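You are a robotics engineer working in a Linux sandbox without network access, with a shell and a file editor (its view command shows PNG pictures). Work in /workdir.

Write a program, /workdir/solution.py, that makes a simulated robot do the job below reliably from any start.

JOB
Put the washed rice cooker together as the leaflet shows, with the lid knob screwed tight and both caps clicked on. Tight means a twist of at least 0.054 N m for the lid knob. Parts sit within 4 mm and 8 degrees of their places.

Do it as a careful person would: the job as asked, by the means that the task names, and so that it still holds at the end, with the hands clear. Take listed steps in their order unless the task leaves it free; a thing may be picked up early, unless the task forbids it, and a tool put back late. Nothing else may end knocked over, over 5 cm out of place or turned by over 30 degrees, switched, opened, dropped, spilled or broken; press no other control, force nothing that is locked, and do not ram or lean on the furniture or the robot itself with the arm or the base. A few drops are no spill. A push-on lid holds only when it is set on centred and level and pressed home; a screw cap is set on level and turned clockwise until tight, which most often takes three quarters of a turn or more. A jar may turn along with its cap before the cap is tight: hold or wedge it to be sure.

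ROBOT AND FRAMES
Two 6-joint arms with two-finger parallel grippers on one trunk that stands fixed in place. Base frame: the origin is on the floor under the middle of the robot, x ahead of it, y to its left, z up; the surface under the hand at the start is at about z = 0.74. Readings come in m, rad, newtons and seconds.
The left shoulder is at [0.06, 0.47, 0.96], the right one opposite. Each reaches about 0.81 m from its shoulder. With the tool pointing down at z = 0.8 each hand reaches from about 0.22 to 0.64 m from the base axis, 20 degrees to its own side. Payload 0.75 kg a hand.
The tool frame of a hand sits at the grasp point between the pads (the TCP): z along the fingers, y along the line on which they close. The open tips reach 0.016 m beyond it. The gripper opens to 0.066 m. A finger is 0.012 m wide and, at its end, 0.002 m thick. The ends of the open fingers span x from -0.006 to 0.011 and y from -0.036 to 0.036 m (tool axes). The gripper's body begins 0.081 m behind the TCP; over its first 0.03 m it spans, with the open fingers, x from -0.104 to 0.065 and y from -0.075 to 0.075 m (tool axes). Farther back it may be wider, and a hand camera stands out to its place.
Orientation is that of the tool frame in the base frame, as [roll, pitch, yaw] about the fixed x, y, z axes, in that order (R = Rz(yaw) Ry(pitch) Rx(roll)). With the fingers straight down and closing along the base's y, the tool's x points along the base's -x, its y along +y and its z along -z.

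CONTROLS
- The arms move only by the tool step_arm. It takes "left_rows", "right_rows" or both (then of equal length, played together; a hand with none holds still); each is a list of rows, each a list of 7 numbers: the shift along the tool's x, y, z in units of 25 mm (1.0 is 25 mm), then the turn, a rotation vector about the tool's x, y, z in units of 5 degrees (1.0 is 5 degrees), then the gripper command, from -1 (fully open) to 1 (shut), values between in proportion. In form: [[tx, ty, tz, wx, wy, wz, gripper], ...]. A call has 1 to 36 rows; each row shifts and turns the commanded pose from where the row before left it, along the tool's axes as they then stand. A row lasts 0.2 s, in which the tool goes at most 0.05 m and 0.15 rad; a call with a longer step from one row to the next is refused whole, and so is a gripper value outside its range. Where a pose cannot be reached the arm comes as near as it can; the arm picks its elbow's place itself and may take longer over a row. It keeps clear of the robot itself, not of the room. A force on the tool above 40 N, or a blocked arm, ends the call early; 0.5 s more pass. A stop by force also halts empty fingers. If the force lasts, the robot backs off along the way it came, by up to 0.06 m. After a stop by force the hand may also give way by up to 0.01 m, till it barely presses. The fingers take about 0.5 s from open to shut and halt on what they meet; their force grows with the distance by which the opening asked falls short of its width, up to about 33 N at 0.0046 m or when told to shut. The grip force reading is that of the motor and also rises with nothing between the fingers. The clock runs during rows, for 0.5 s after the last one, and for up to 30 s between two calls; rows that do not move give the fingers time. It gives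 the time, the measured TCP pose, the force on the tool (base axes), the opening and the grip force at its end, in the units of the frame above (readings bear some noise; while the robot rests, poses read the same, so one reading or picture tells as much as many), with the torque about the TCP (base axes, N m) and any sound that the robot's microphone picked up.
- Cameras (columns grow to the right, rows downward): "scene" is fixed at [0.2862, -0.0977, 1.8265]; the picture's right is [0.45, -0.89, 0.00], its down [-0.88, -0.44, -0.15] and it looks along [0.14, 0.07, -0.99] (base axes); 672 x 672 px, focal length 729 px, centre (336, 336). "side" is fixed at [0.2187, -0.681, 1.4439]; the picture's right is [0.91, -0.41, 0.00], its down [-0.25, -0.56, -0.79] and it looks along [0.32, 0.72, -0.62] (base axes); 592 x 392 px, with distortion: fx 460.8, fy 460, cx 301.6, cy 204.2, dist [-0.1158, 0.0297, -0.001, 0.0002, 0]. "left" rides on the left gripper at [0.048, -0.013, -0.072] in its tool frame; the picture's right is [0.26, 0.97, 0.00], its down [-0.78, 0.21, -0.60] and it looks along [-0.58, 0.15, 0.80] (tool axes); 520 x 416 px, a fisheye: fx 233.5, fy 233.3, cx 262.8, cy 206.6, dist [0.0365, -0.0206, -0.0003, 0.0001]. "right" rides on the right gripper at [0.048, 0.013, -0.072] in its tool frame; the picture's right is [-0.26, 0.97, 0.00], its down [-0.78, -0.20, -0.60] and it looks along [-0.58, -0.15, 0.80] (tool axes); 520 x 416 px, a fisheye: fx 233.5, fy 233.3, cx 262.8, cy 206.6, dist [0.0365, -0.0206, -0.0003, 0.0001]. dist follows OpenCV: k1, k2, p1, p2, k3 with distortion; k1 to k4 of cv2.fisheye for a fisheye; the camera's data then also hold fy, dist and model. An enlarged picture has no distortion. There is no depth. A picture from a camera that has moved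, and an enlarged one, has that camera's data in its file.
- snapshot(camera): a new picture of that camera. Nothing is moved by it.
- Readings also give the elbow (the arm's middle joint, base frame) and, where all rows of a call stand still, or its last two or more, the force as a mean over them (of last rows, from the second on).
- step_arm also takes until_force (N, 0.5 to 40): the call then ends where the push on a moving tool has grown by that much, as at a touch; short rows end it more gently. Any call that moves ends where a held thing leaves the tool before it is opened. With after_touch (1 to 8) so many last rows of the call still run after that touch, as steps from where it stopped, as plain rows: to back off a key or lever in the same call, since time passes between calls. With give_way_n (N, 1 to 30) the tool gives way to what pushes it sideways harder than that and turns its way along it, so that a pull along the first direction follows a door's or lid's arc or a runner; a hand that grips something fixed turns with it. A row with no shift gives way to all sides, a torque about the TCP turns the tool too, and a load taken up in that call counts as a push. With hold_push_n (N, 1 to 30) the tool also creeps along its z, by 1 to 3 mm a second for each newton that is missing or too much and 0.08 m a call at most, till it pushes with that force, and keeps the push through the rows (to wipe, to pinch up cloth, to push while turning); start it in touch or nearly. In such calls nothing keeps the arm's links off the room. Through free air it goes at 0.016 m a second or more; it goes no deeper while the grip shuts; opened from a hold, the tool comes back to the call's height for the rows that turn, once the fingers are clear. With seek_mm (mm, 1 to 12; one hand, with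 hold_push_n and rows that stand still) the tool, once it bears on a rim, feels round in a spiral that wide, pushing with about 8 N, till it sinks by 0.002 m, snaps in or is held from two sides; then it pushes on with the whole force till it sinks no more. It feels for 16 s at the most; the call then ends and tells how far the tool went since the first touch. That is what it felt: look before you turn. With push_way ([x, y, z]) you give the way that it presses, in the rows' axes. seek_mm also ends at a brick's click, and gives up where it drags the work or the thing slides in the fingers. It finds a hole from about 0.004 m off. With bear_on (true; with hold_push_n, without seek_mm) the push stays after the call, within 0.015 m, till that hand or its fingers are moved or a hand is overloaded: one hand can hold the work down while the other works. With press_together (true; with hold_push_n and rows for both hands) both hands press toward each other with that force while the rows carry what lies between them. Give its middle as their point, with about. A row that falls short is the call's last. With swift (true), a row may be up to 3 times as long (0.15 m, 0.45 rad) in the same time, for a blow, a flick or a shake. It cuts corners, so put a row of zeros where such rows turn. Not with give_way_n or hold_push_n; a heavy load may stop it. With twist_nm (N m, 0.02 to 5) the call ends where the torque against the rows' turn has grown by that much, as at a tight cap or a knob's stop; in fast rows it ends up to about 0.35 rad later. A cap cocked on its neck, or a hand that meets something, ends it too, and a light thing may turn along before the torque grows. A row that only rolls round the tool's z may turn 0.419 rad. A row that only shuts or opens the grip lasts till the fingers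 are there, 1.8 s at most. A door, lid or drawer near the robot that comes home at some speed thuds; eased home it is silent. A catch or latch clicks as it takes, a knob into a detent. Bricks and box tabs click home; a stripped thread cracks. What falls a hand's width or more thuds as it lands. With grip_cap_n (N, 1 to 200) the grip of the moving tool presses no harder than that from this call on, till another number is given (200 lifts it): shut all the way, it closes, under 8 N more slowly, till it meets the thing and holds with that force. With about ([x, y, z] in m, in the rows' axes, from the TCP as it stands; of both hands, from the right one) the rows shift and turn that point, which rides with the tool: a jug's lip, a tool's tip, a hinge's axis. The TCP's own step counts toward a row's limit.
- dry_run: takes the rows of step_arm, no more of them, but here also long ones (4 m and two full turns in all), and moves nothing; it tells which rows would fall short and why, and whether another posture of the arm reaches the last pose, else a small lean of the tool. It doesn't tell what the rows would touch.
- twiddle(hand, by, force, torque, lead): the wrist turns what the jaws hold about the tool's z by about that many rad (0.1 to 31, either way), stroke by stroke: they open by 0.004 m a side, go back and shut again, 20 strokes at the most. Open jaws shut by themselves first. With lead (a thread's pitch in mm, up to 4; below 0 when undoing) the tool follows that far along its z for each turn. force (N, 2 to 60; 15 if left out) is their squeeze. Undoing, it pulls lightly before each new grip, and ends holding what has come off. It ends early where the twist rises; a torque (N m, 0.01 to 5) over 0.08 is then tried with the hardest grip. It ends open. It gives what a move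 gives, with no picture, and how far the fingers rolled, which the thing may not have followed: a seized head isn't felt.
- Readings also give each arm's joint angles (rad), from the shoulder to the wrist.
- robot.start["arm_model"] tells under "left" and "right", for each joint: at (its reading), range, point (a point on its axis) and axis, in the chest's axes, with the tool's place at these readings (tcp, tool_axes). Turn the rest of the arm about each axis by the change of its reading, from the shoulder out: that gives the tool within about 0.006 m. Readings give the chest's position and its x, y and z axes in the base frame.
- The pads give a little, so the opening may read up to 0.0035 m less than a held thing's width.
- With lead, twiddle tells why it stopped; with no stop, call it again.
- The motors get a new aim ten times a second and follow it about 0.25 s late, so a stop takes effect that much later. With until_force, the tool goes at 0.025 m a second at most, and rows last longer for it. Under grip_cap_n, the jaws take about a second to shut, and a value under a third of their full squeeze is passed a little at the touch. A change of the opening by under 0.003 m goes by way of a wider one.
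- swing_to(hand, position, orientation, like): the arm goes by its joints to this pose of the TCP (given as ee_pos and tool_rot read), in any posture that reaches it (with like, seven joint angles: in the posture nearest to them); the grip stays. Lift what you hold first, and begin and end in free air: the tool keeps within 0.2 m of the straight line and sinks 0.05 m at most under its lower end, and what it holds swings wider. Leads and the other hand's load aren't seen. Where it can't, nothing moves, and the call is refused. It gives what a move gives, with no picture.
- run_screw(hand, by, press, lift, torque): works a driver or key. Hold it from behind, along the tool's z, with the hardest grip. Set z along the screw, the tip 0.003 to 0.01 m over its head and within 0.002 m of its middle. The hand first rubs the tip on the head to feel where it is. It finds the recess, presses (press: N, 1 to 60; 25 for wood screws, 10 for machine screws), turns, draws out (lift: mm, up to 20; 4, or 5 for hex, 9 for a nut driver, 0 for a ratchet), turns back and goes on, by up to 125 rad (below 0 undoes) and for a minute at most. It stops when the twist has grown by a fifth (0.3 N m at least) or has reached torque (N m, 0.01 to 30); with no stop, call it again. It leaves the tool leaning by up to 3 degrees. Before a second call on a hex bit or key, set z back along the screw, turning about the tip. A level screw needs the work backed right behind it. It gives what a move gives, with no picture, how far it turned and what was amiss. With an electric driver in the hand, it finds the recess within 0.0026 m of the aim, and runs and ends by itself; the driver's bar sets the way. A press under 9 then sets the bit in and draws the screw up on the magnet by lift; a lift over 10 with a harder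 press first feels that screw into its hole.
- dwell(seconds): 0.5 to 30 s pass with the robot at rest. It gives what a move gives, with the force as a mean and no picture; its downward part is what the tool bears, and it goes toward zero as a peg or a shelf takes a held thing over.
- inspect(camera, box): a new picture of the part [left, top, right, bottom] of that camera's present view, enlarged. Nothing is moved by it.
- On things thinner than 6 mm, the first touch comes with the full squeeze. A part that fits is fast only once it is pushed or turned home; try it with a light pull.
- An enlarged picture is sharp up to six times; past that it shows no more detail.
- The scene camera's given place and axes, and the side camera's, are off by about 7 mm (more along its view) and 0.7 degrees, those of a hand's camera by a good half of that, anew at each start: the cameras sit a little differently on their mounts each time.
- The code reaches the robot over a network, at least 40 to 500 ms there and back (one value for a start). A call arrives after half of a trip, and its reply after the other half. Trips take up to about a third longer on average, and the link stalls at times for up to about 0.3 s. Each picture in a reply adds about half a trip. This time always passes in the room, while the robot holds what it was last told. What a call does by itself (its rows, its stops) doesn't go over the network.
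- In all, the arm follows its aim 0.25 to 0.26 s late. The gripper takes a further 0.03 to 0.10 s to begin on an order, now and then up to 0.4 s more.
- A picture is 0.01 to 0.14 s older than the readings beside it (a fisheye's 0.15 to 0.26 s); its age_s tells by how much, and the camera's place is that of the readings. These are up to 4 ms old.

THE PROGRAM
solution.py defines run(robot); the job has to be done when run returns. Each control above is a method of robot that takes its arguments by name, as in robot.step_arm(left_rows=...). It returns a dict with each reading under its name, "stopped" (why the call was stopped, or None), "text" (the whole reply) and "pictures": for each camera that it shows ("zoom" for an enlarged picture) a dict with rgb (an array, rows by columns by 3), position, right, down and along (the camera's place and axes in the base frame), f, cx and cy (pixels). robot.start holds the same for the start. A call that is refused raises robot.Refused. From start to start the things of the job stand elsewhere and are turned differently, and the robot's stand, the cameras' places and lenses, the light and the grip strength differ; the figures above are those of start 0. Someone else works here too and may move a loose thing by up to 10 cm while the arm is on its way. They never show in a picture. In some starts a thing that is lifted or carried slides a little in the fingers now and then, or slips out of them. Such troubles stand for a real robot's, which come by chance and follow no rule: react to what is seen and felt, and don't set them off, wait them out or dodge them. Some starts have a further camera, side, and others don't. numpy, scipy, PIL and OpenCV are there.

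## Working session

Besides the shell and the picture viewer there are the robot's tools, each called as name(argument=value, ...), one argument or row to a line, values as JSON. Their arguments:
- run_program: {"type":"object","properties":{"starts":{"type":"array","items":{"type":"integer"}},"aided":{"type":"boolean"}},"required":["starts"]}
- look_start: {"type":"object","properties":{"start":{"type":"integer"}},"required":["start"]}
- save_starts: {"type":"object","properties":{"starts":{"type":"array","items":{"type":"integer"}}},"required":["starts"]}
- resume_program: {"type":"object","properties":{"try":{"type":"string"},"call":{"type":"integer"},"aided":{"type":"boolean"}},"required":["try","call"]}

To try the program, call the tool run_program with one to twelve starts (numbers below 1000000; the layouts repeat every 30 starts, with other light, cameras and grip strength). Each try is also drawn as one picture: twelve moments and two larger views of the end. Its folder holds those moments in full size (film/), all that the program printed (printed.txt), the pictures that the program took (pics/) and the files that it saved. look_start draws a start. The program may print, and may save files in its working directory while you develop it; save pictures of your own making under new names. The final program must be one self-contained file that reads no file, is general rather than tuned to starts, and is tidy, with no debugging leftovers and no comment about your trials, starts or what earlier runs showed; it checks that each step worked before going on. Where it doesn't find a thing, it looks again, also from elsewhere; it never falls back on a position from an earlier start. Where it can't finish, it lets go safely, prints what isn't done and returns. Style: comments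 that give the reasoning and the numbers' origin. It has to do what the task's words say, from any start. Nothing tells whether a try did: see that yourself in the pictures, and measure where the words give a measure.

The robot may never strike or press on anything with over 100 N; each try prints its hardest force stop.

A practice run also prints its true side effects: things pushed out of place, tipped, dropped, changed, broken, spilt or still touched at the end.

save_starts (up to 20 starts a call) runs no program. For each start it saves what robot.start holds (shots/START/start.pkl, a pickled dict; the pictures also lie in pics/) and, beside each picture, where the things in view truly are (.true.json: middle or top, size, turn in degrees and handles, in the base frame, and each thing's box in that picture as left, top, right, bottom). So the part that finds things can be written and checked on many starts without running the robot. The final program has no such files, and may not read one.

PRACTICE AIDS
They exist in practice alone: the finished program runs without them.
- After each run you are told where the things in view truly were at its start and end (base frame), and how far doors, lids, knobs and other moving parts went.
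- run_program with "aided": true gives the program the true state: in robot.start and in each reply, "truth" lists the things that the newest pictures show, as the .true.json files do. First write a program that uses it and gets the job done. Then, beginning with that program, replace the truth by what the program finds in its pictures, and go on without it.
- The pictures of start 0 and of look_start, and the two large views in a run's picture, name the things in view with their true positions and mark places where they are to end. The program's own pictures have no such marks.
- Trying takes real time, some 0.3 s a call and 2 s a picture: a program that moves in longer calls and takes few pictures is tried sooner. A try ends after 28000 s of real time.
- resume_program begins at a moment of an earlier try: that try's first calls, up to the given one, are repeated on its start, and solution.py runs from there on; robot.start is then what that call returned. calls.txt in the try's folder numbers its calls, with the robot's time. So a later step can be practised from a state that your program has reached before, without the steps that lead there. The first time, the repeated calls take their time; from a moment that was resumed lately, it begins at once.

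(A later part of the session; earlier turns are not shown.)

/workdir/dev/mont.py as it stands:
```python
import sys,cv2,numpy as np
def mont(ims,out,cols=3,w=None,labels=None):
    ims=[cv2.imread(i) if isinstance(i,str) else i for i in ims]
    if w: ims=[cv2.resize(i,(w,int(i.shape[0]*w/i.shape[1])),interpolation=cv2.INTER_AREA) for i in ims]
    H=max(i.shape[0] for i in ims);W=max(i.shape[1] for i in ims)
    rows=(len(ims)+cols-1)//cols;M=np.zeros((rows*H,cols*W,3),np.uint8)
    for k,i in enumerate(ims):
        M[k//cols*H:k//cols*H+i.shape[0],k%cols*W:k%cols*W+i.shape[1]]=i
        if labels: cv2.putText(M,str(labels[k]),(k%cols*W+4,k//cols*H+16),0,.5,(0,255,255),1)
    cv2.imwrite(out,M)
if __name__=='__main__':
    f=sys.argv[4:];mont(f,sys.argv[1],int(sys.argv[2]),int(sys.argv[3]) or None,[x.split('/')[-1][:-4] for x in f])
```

```bash
cd /workdir; cat src/30_view.py; cat runs/045_start321/printed.txt; cat dev/calls.py dev/pics.py
```

```text
# ---------------------------------------------------------------- pictures

PIXEL_ORIGIN = 0.5  # the cameras' data count from a pixel's corner, arrays from its middle
EDGE_STEP = 0.12  # a step in brightness of this share counts as half an edge
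SEEN, SURE, PLAIN = 0.22, 0.32, 0.39  # a fit's score is 0.35 to 0.65 on the right thing, and below 0.22 on none
HUES = np.array([[1, 0, 0], [-1, 1, 1], [0, -1, 0]], np.float32)


class Lens:
    """A camera's projection and its pose in the world."""

    def __init__(self, picture):
        self.size = np.array(picture['rgb'].shape[1::-1])
        self.focal = np.array([picture['f'], picture.get('fy', picture['f'])])
        self.centre = np.array([picture['cx'], picture['cy']]) - PIXEL_ORIGIN
        self.fisheye = picture.get('model') == 'fisheye'
        self.dist = np.array(picture.get('dist', np.zeros(5)), float)
        axes = np.column_stack([picture['right'], picture['down'], picture['along']])
        self.pose = frame(Rotation.from_matrix(axes).as_matrix(), picture['position'])

    @property
    def eye(self):
        return self.pose[:3, 3]

    def pixels(self, points):
        local = (points - self.eye) @ self.pose[:3, :3]
        k = self.dist
        if self.fisheye:
            off_axis = norm(local[..., :2]) + 1e-12
            angle = np.arctan2(off_axis, local[..., 2])
            flat = local[..., :2] * (angle * np.polyval([*k[3::-1], 1], angle ** 2) / off_axis)[..., None]
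        else:
            flat = local[..., :2] / np.maximum(local[..., 2:], 1e-4)
            flat = flat * np.polyval([k[1], k[0], 1], np.minimum(dot(flat, flat), 1.5))[..., None]
        return flat * self.focal + self.centre

    def rays(self, pixels):
        """Sight lines through pixels of a picture without distortion."""
        flat = (np.asarray(pixels, float) - self.centre) / self.focal
        return np.concatenate([flat, np.ones_like(flat[..., :1])], -1) @ self.pose[:3, :3].T

    def on_level(self, pixels, height):
        ray = self.rays(pixels)
        return self.eye + ray * ((height - self.eye[2]) / ray[..., 2:])

    def box_around(self, point, radius):
        """The square of the picture that holds a ball, moved inside the borders; None if the ball is out of view."""
        middle = self.pixels(point)
        if (point - self.eye) @ self.pose[:3, 2] < 0.01 or not self.shows(middle):
            return None
        half = np.clip(self.focal[0] * np.arctan(radius / norm(point - self.eye)), 20, self.size.min() / 2 - 1)
        middle = np.clip(middle, half, self.size - half)
        return [int(b) for b in (*(middle - half), *(middle + half))]

    def shows(self, pixels, margin=3):
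        inside = ((pixels > margin) & (pixels < self.size - 1 - margin)).all(-1)
        if self.fisheye:
            inside &= norm(pixels - self.centre) < 1.08 * self.focal[0]  # the picture's round border
        return inside


def sample(image, pixels):
    values = np.zeros(0, np.float32)
    if len(pixels):
        flat = np.ascontiguousarray(pixels.reshape(len(pixels), -1, 2), np.float32)
        values = cv2.remap(image, flat, None, cv2.INTER_LINEAR, borderMode=cv2.BORDER_REPLICATE)
    return values.reshape(pixels.shape[:-1] + image.shape[2:])


class View(Lens):
    """A picture prepared for finding edges. `screens` lists (shape, pose) of what may stand in the way."""

    def __init__(self, picture):
        super().__init__(picture)
        self.rgb = np.ascontiguousarray(picture['rgb'])
        self.screens = []
        # In the logarithm an edge in shadow is as strong as in the light; the offset keeps the grain down.
        self.tone = np.log(cv2.GaussianBlur(self.rgb.astype(np.float32), (0, 0), 0.8) + 14)
        self.blurred = {}

    def slopes(self, blur):
        """Gradients along columns and rows, of the brightness and of two colour differences."""
        if blur not in self.blurred:
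            mix = np.array([[0.33, 0.34, 0.33], [1.0, -1.0, 0], [0.4, 0.4, -0.8]], np.float32)
            image = cv2.GaussianBlur(self.tone @ mix.T, (0, 0), blur)
            scale = np.hypot(blur, 1.2) * 2.5 / 8  # a sharp step of 1 then gives a slope of about 1
            self.blurred[blur] = [cv2.Sobel(image, -1, 1 - i, i, scale=scale) for i in (0, 1)]
        return self.blurred[blur]

    def strength(self, pixels, normals, blur):
        """How clearly an edge with these normals shows at these pixels, from 0 to nearly 1."""
        by_x, by_y = (sample(s, pixels) for s in self.slopes(blur))
        normals = normals.reshape(len(normals), *[1] * (pixels.ndim - 2), 2).astype(np.float32)
        across = norm(by_x * normals[..., :1] + by_y * normals[..., 1:])
        along = norm(by_y * normals[..., :1] - by_x * normals[..., 1:])
        step = np.maximum(across - along, 0)
        return step / (step + EDGE_STEP)

    def edges(self, shape, pose, spacing=3.0):
        """The visible edge samples of a shape: their index, world points, pixels and normals in the picture."""
        eye = carry(inverse(pose), self.eye)
        point, tangent, outside, facing, _ = shape.outline(eye)
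        world = carry(pose, point)
        pixels = self.pixels(world)
        index = np.flatnonzero(facing & self.shows(pixels))
        index = index[~shape.hides(eye, outside[index])]
        for other, place in self.screens:
            if other is not shape and len(index):
                back = inverse(place)
                index = index[~other.hides(carry(back, self.eye), carry(back @ pose, outside[index]))]
        along = unit(self.pixels(world[index] + 1e-4 * tangent[index] @ pose[:3, :3].T) - pixels[index])
        # Samples that crowd in the picture tell nothing new.
        cell = np.column_stack([pixels[index] // spacing, abs(along[:, 0]) > 0.7])
        first = np.sort(np.unique(cell, axis=0, return_index=True)[1])
        index, along = index[first], along[first]
        return index, world[index], pixels[index], along[:, ::-1] * [1, -1]

    def match(self, pixels, normals, reach):
        """For each sample: the offset along its normal to the likeliest edge within reach, and its strength."""
        blur = 0.7 if reach < 7 else 1.5 if reach < 16 else 3.0
        offsets = np.linspace(-reach, reach, 25)
        lines = pixels[:, None] + offsets[:, None] * normals[:, None]
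        aside = normals[:, None, ::-1] * [1, -1] * (1 + blur)
        profile = sum(self.strength(lines + k * aside, normals, blur) for k in (-1, 0, 1)) / 3
        left, here, right = profile[:, :-2], profile[:, 1:-1], profile[:, 2:]
        worth = here * ((here >= left) & (here > right)) * np.exp(-1.5 * (offsets[1:-1] / reach) ** 2)
        best = np.arange(len(pixels)), worth.argmax(1)
        between = (right - left)[best] / (2 * (2 * here - left - right)[best] + 1e-9)
        return offsets[1:-1][best[1]] + np.clip(between, -0.5, 0.5) * reach / 12, here[best] * (worth[best] > 0)

    def rates(self, world, normals, origin):
        """Pixels along each normal per step (see nudged) of a pose with this origin."""
        here = self.pixels(world)
        by_shift = np.column_stack([dot(self.pixels(world + 1e-5 * axis) - here, normals) for axis in (X, Y, Z)]) / 1e-5
        return np.hstack([by_shift, np.cross(world - origin, by_shift)])

    def coloured(self, colour, white):
        """The pixels that pass a test of red to green, green to blue and brightness (logarithms, against a grey)."""
        return colour(*np.moveaxis(self.tone @ HUES - white, -1, 0)).astype(np.float32)

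    def cover(self, thing, pose):
        """The pixels within a thing's outline."""
        corners = cv2.convexHull(np.clip(self.pixels(carry(pose, thing.shape.skin)), -5e3, 5e3).astype(np.int32))
        return cv2.fillConvexPoly(np.zeros(self.rgb.shape[:2], np.float32), corners, 1.0)

    def scale(self, point):
        """Pixels per metre at that point."""
        return self.focal[0] / norm(point - self.eye)


class Fit:
    """A pose found in pictures: how well the edges agree (0 to 1) and what they tell of it (an inverse covariance)."""

    def __init__(self, pose, score, info, count):
        self.pose, self.score, self.info, self.count = pose, score, info, count
        # A wrong pose may score well by the few edges that it shows; the right one has more of them agree.
        self.evidence = (score - SEEN) * count


def doubts(pose, pivot, sizes):
    """The spread (see refine) of a pose that may shift along the pivot's axes and turn about them by these sizes."""
    axes = pivot[:3, :3].T
    steps = np.block([[axes, 0 * axes], [np.cross(axes, pose[:3, 3] - pivot[:3, 3]), axes]])
    return steps.T * sizes


def refine(views, shape, pose, spread, reaches=(12, 8, 5, 3, 3), anchor=None):
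    """Moves a shape (or one for each view) onto the edges in the views.

    `spread` is the doubt about the anchor pose: 3 shifts and 3 turns, or six likely steps as columns.
    """
    shapes = shape if isinstance(shape, list) else [shape] * len(views)
    anchor = pose if anchor is None else anchor
    spread = np.diag(spread) if np.ndim(spread) == 1 else spread
    prior = np.linalg.inv(spread @ spread.T)
    info, weight = np.zeros((6, 6)), np.zeros(0)
    for reach in reaches:
        rows = []
        for view, shape in zip(views, shapes):
            _, world, pixels, normals = view.edges(shape, pose)
            if len(world):
                rows.append((view.rates(world, normals, pose[:3, 3]), *view.match(pixels, normals, reach)))
        if not rows:
            return Fit(pose, 0.0, info, 0)
        rates, offsets, strength = (np.concatenate(column) for column in zip(*rows))
        step, pull = np.zeros(6), prior @ gap(pose, anchor)
        for width in (1.0, 0.6, 0.4, 0.3, 0.3):
            weight = strength / (1 + ((offsets - rates @ step) / max(width * reach, 1.2)) ** 2) ** 2
            # Neighbouring samples share their error, so all of them count as some 40 with a pixel of noise.
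            trust = weight * min(1, 80 / len(weight)) / max(1, reach / 5) ** 2
            info = rates.T @ (rates * trust[:, None])
            step = np.linalg.solve(info + prior, rates.T @ (offsets * trust) + pull)
        pose = nudged(pose, step)
    return Fit(pose, weight.mean(), info, len(weight))


def slides(view, shape, pose, radius, count=3, level=False, steps=24):
    """The best few poses among shifts of up to `radius` across the view (or along the level, as on a table)."""
    _, world, pixels, normals = view.edges(shape, pose, spacing=6)
    if len(world) < 6:
        return []
    keep = np.unique(np.linspace(0, len(world) - 1, 160).astype(int))
    middle = world.mean(0)
    span = max(radius * view.scale(middle), 4)
    pitch = max(span / steps, 2.0)
    ticks = np.arange(-int(span / pitch), int(span / pitch) + 1) * pitch
    moves = np.stack(np.meshgrid(ticks, ticks), -1)
    blur = 1.5 if pitch < 3 else 3.0 if pitch < 6 else 5.0
    worth = view.strength(pixels[keep, None, None] + moves, normals[keep], blur).mean(0)
    peaks = np.argwhere(worth >= cv2.dilate(worth, np.ones((3, 3))))
    peaks = peaks[np.argsort(-worth[tuple(peaks.T)])[:count]]
    basis = np.array([X, Y]) if level else np.linalg.svd((middle - view.eye)[None])[2][1:]
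    rate = (view.pixels(middle + 1e-4 * basis) - view.pixels(middle)) / 1e-4
    return [(worth[tuple(p)], shift(moves[tuple(p)] @ np.linalg.inv(rate) @ basis) @ pose) for p in peaks]


def locate(views, shape, guesses, spread, radius, count=3, level=False):
    """The best fit of a shape near any of the guessed poses. The search runs in the first view."""
    starts = [s for guess in guesses for s in slides(views[0], shape, guess, radius, count, level)]
    starts = [pose for _, pose in sorted(starts, key=lambda s: -s[0])[:count]] or guesses[:1]
    fits = [refine(views, shape, start, spread, (14, 9, 6, 4)) for start in starts]
    best = max(fits, key=lambda f: f.score)
    return refine(views, shape, best.pose, spread, (5, 3, 3), anchor=starts[fits.index(best)])

The rice cooker is put together.
exec(open('/workdir/dev/b2.py').read())
# calls.py RUN a b [thing,thing]
np.set_printoptions(precision=2)
for e in load(sys.argv[1]):
    if e['kind']=='step_arm' and int(sys.argv[2])<=e['n']<=int(sys.argv[3]):
        r=e['reply'];T={t['name']:t for t in r.get('truth') or []}
        h='left' if 'left_rows' in e['args'] else 'right'
        print(e['n'],e['tag'],h[0],len(e['args'][h+'_rows']),(np.array(r[h+'_ee_pos'])*1e3).round(1),'q',(np.array(r[h+'_joint angles'])[[0,1,3,4,5,6]]*1e3).astype(int),'F',r[h+'_contact_force'],*[f"{k[:6]} {(np.array(T[k]['centre'])*1e3).astype(int)} y{T[k]['yaw']:.0f} t{T[k]['tilt']}" for k in (sys.argv[4].split(',') if len(sys.argv)>4 else []) if k in T],'snap'*('snap' in r['text']))
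import sys,glob,cv2;sys.path.insert(0,'/workdir/dev')
from mont import mont
d=glob.glob(f'/workdir/runs/{sys.argv[1]}*')[-1];fs=[glob.glob(f'{d}/pics/{int(n):03d}_*.png')[0] for n in sys.argv[2].split(',')]
mont([cv2.convertScaleAbs(cv2.imread(f),alpha=1.2) for f in fs],'/workdir/v/a.png',int(sys.argv[4]),int(sys.argv[3]),[f.split('/')[-1] for f in fs])
```

```bash
cd /workdir; ls runs/045_start321/ ; ls runs/045_start321/pics | grep png | tail -22; sed -n '755,815p' runs/045_start321/calls.txt | cut -c1-200
```

```text
calls.txt
film
film.png
pics
printed.txt
solution.py
746_zoom.png
748_zoom.png
749_zoom.png
751_zoom.png
763_zoom.png
764_right.png
798_zoom.png
800_zoom.png
801_zoom.png
802_zoom.png
803_zoom.png
804_zoom.png
805_zoom.png
806_zoom.png
807_scene.png
808_zoom.png
809_zoom.png
810_zoom.png
811_zoom.png
812_zoom.png
813_zoom.png
814_zoom.png
755 1210.7 s inspect
756 1212.0 s inspect
757 1213.7 s inspect
```

```bash
cd /workdir; cat runs/045_start318/printed.txt; ls runs/045_start318/pics | grep png | head -120 | tr '\n' ' '
```

```text
switch cap: the cooker is not where it should be.
switch cap: the cooker is not where it should be.
switch cap: no way to take the switch cap to its place.
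switch cap: the switch cap did not click.
switch cap: the switch cap would not go in.
switch cap: the cooker is not where it should be.
switch cap: the switch cap would not go in.
switch cap: something is in the way.
switch cap: the switch cap would not go in.
switch cap: the switch cap would not go in.
switch cap: the switch cap would not go in.
switch cap: the switch cap would not go in.
switch cap: something is in the way.
switch cap: the switch cap would not go in.
Not done: switch cap.
000_left.png 000_right.png 000_scene.png 000_side.png 004_scene.png 005_zoom.png 009_zoom.png 011_zoom.png 012_left.png 013_zoom.png 016_left.png 017_zoom.png 020_left.png 021_zoom.png 025_left.png 026_zoom.png 028_left.png 029_zoom.png 035_zoom.png 037_zoom.png 038_right.png 039_zoom.png 042_right.png 043_zoom.png 047_right.png 048_zoom.png 051_right.png 052_zoom.png 054_right.png 056_zoom.png 058_scene.png 059_zoom.png 060_scene.png 061_zoom.png 062_scene.png 063_zoom.png 064_scene.png 065_zoom.png 066_scene.png 067_zoom.png 068_scene.png 069_zoom.png 070_scene.png 071_zoom.png 072_scene.png 073_zoom.png 075_zoom.png 080_zoom.png 083_scene.png 084_zoom.png 085_zoom.png 086_zoom.png 089_zoom.png 1047_zoom.png 1048_scene.png 1049_zoom.png 104_zoom.png 1051_zoom.png 1053_zoom.png 1066_zoom.png 1067_left.png 1110_zoom.png 1111_left.png 114_zoom.png 1150_zoom.png 1151_left.png 117_zoom.png 1201_zoom.png 1202_left.png 1242_zoom.png 1243_left.png 1255_zoom.png 1256_scene.png 1257_zoom.png 1259_zoom.png 1261_zoom.png 1275_zoom.png 1276_left.png 1326_zoom.png 1327_left.png 132_zoom.png 133_left.png 1368_zoom.png 1369_left.png 1411_zoom.png 1412_left.png 1451_zoom.png 1452_left.png 1489_zoom.png 1490_left.png 1526_zoom.png 1527_left.png 1569_zoom.png 1570_zoom.png 1572_zoom.png 1582_zoom.png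 1583_left.png 1605_zoom.png 1606_left.png 1609_zoom.png 1611_zoom.png 1612_zoom.png 1615_zoom.png 1627_zoom.png 1628_left.png 1644_zoom.png 1646_zoom.png 1647_zoom.png 1649_zoom.png 1662_zoom.png 1663_left.png 1675_zoom.png 1677_zoom.png 1678_zoom.png 1680_zoom.png 1689_zoom.png 1696_zoom.png 1697_right.png 1714_zoom.png 1717_zoom.png 
```

```bash
cd /workdir; python3 dev/pics.py 045_start321 751,763,764,798,800,801,802,803,804,805,806,807,808,809,810,811 400 4; cp v/a.png v/a321.png;  python3 dev/pics.py 045_start318 73,75,80,83,84,85,86,89,104,114,117,132,133 400 4
```

```text
(no output)
```

View /workdir/v/a321.png

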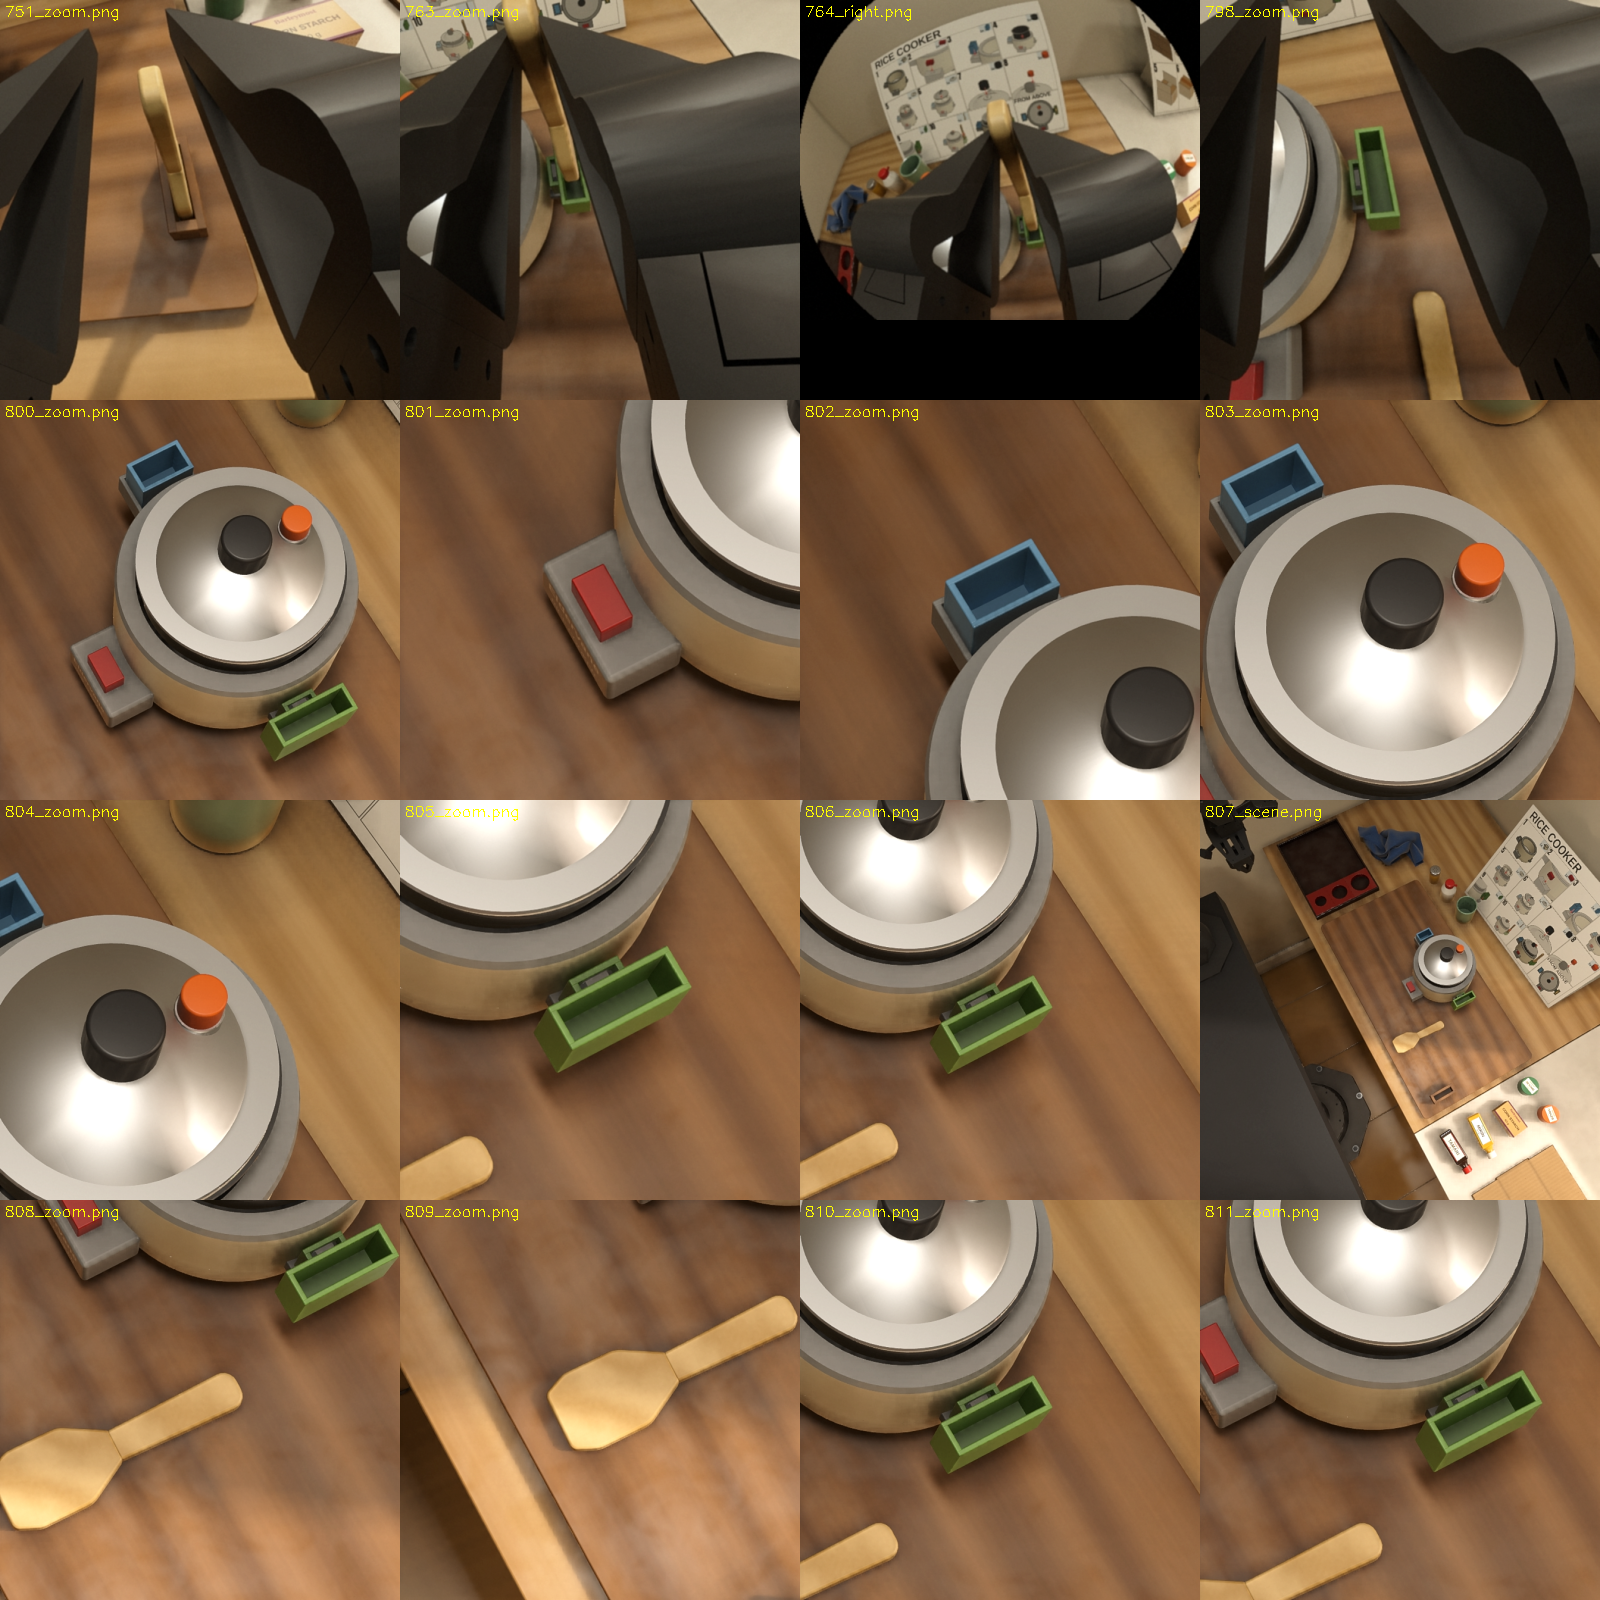

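View /workdir/v/a.png

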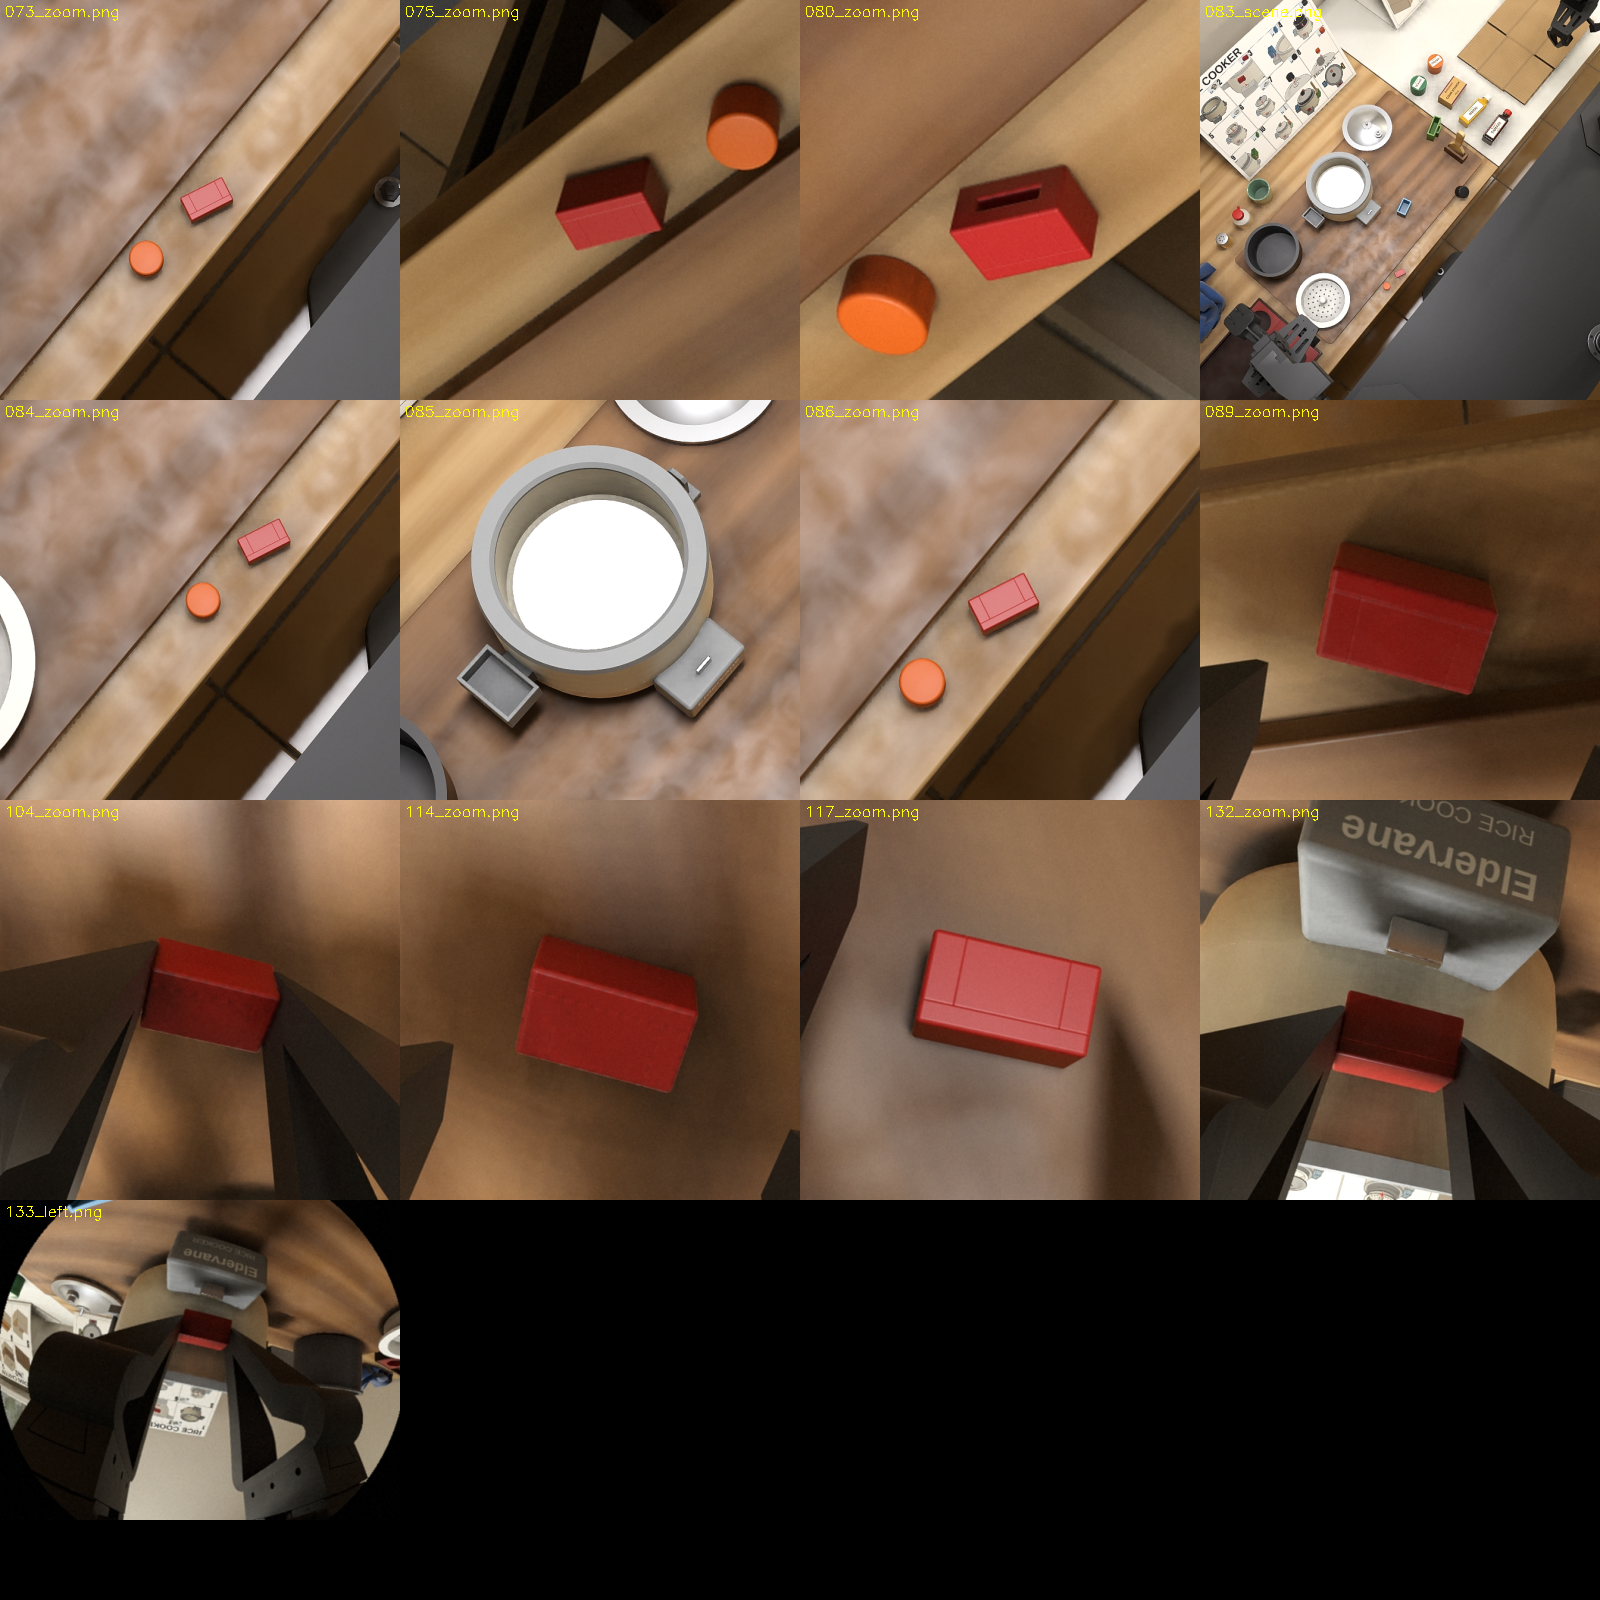

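```bash
cd /workdir; ls runs/045_start318/pics | grep png | sort -n | awk -F_ '$1>130 && $1<700' | tr '\n' ' '; python3 dev/pics.py 045_start318 $(ls runs/045_start318/pics | grep png | sort -n | awk -F_ '$1>130 && $1<700{print $1}' | head -24 | tr '\n' ',' | sed 's/,$//') 330 6
```

```text
132_zoom.png 133_left.png 172_zoom.png 173_left.png 200_zoom.png 201_left.png 209_zoom.png 210_left.png 244_zoom.png 245_left.png 279_zoom.png 280_left.png 286_zoom.png 287_left.png 302_zoom.png 303_left.png 306_zoom.png 308_zoom.png 322_zoom.png 323_left.png 335_zoom.png 336_left.png 339_zoom.png 341_zoom.png 355_zoom.png 356_left.png 387_zoom.png 388_left.png 392_zoom.png 394_zoom.png 408_zoom.png 409_left.png 425_zoom.png 426_scene.png 427_zoom.png 428_zoom.png 429_zoom.png 431_zoom.png 434_zoom.png 437_zoom.png 451_zoom.png 452_left.png 473_zoom.png 474_left.png 478_zoom.png 479_left.png 491_zoom.png 492_left.png 495_zoom.png 497_zoom.png 513_zoom.png 514_left.png 529_zoom.png 530_left.png 538_zoom.png 539_left.png 581_zoom.png 582_left.png 591_zoom.png 592_left.png 606_zoom.png 607_scene.png 608_zoom.png 609_zoom.png 610_zoom.png 611_zoom.png 612_zoom.png 613_zoom.png 614_zoom.png 615_zoom.png 617_left.png 618_zoom.png 622_zoom.png 623_scene.png 624_zoom.png 625_zoom.png 626_zoom.png 628_zoom.png 630_zoom.png 643_zoom.png 644_left.png 658_zoom.png 659_left.png 665_zoom.png 666_left.png 679_zoom.png 680_left.png 683_zoom.png 685_zoom.png 
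```

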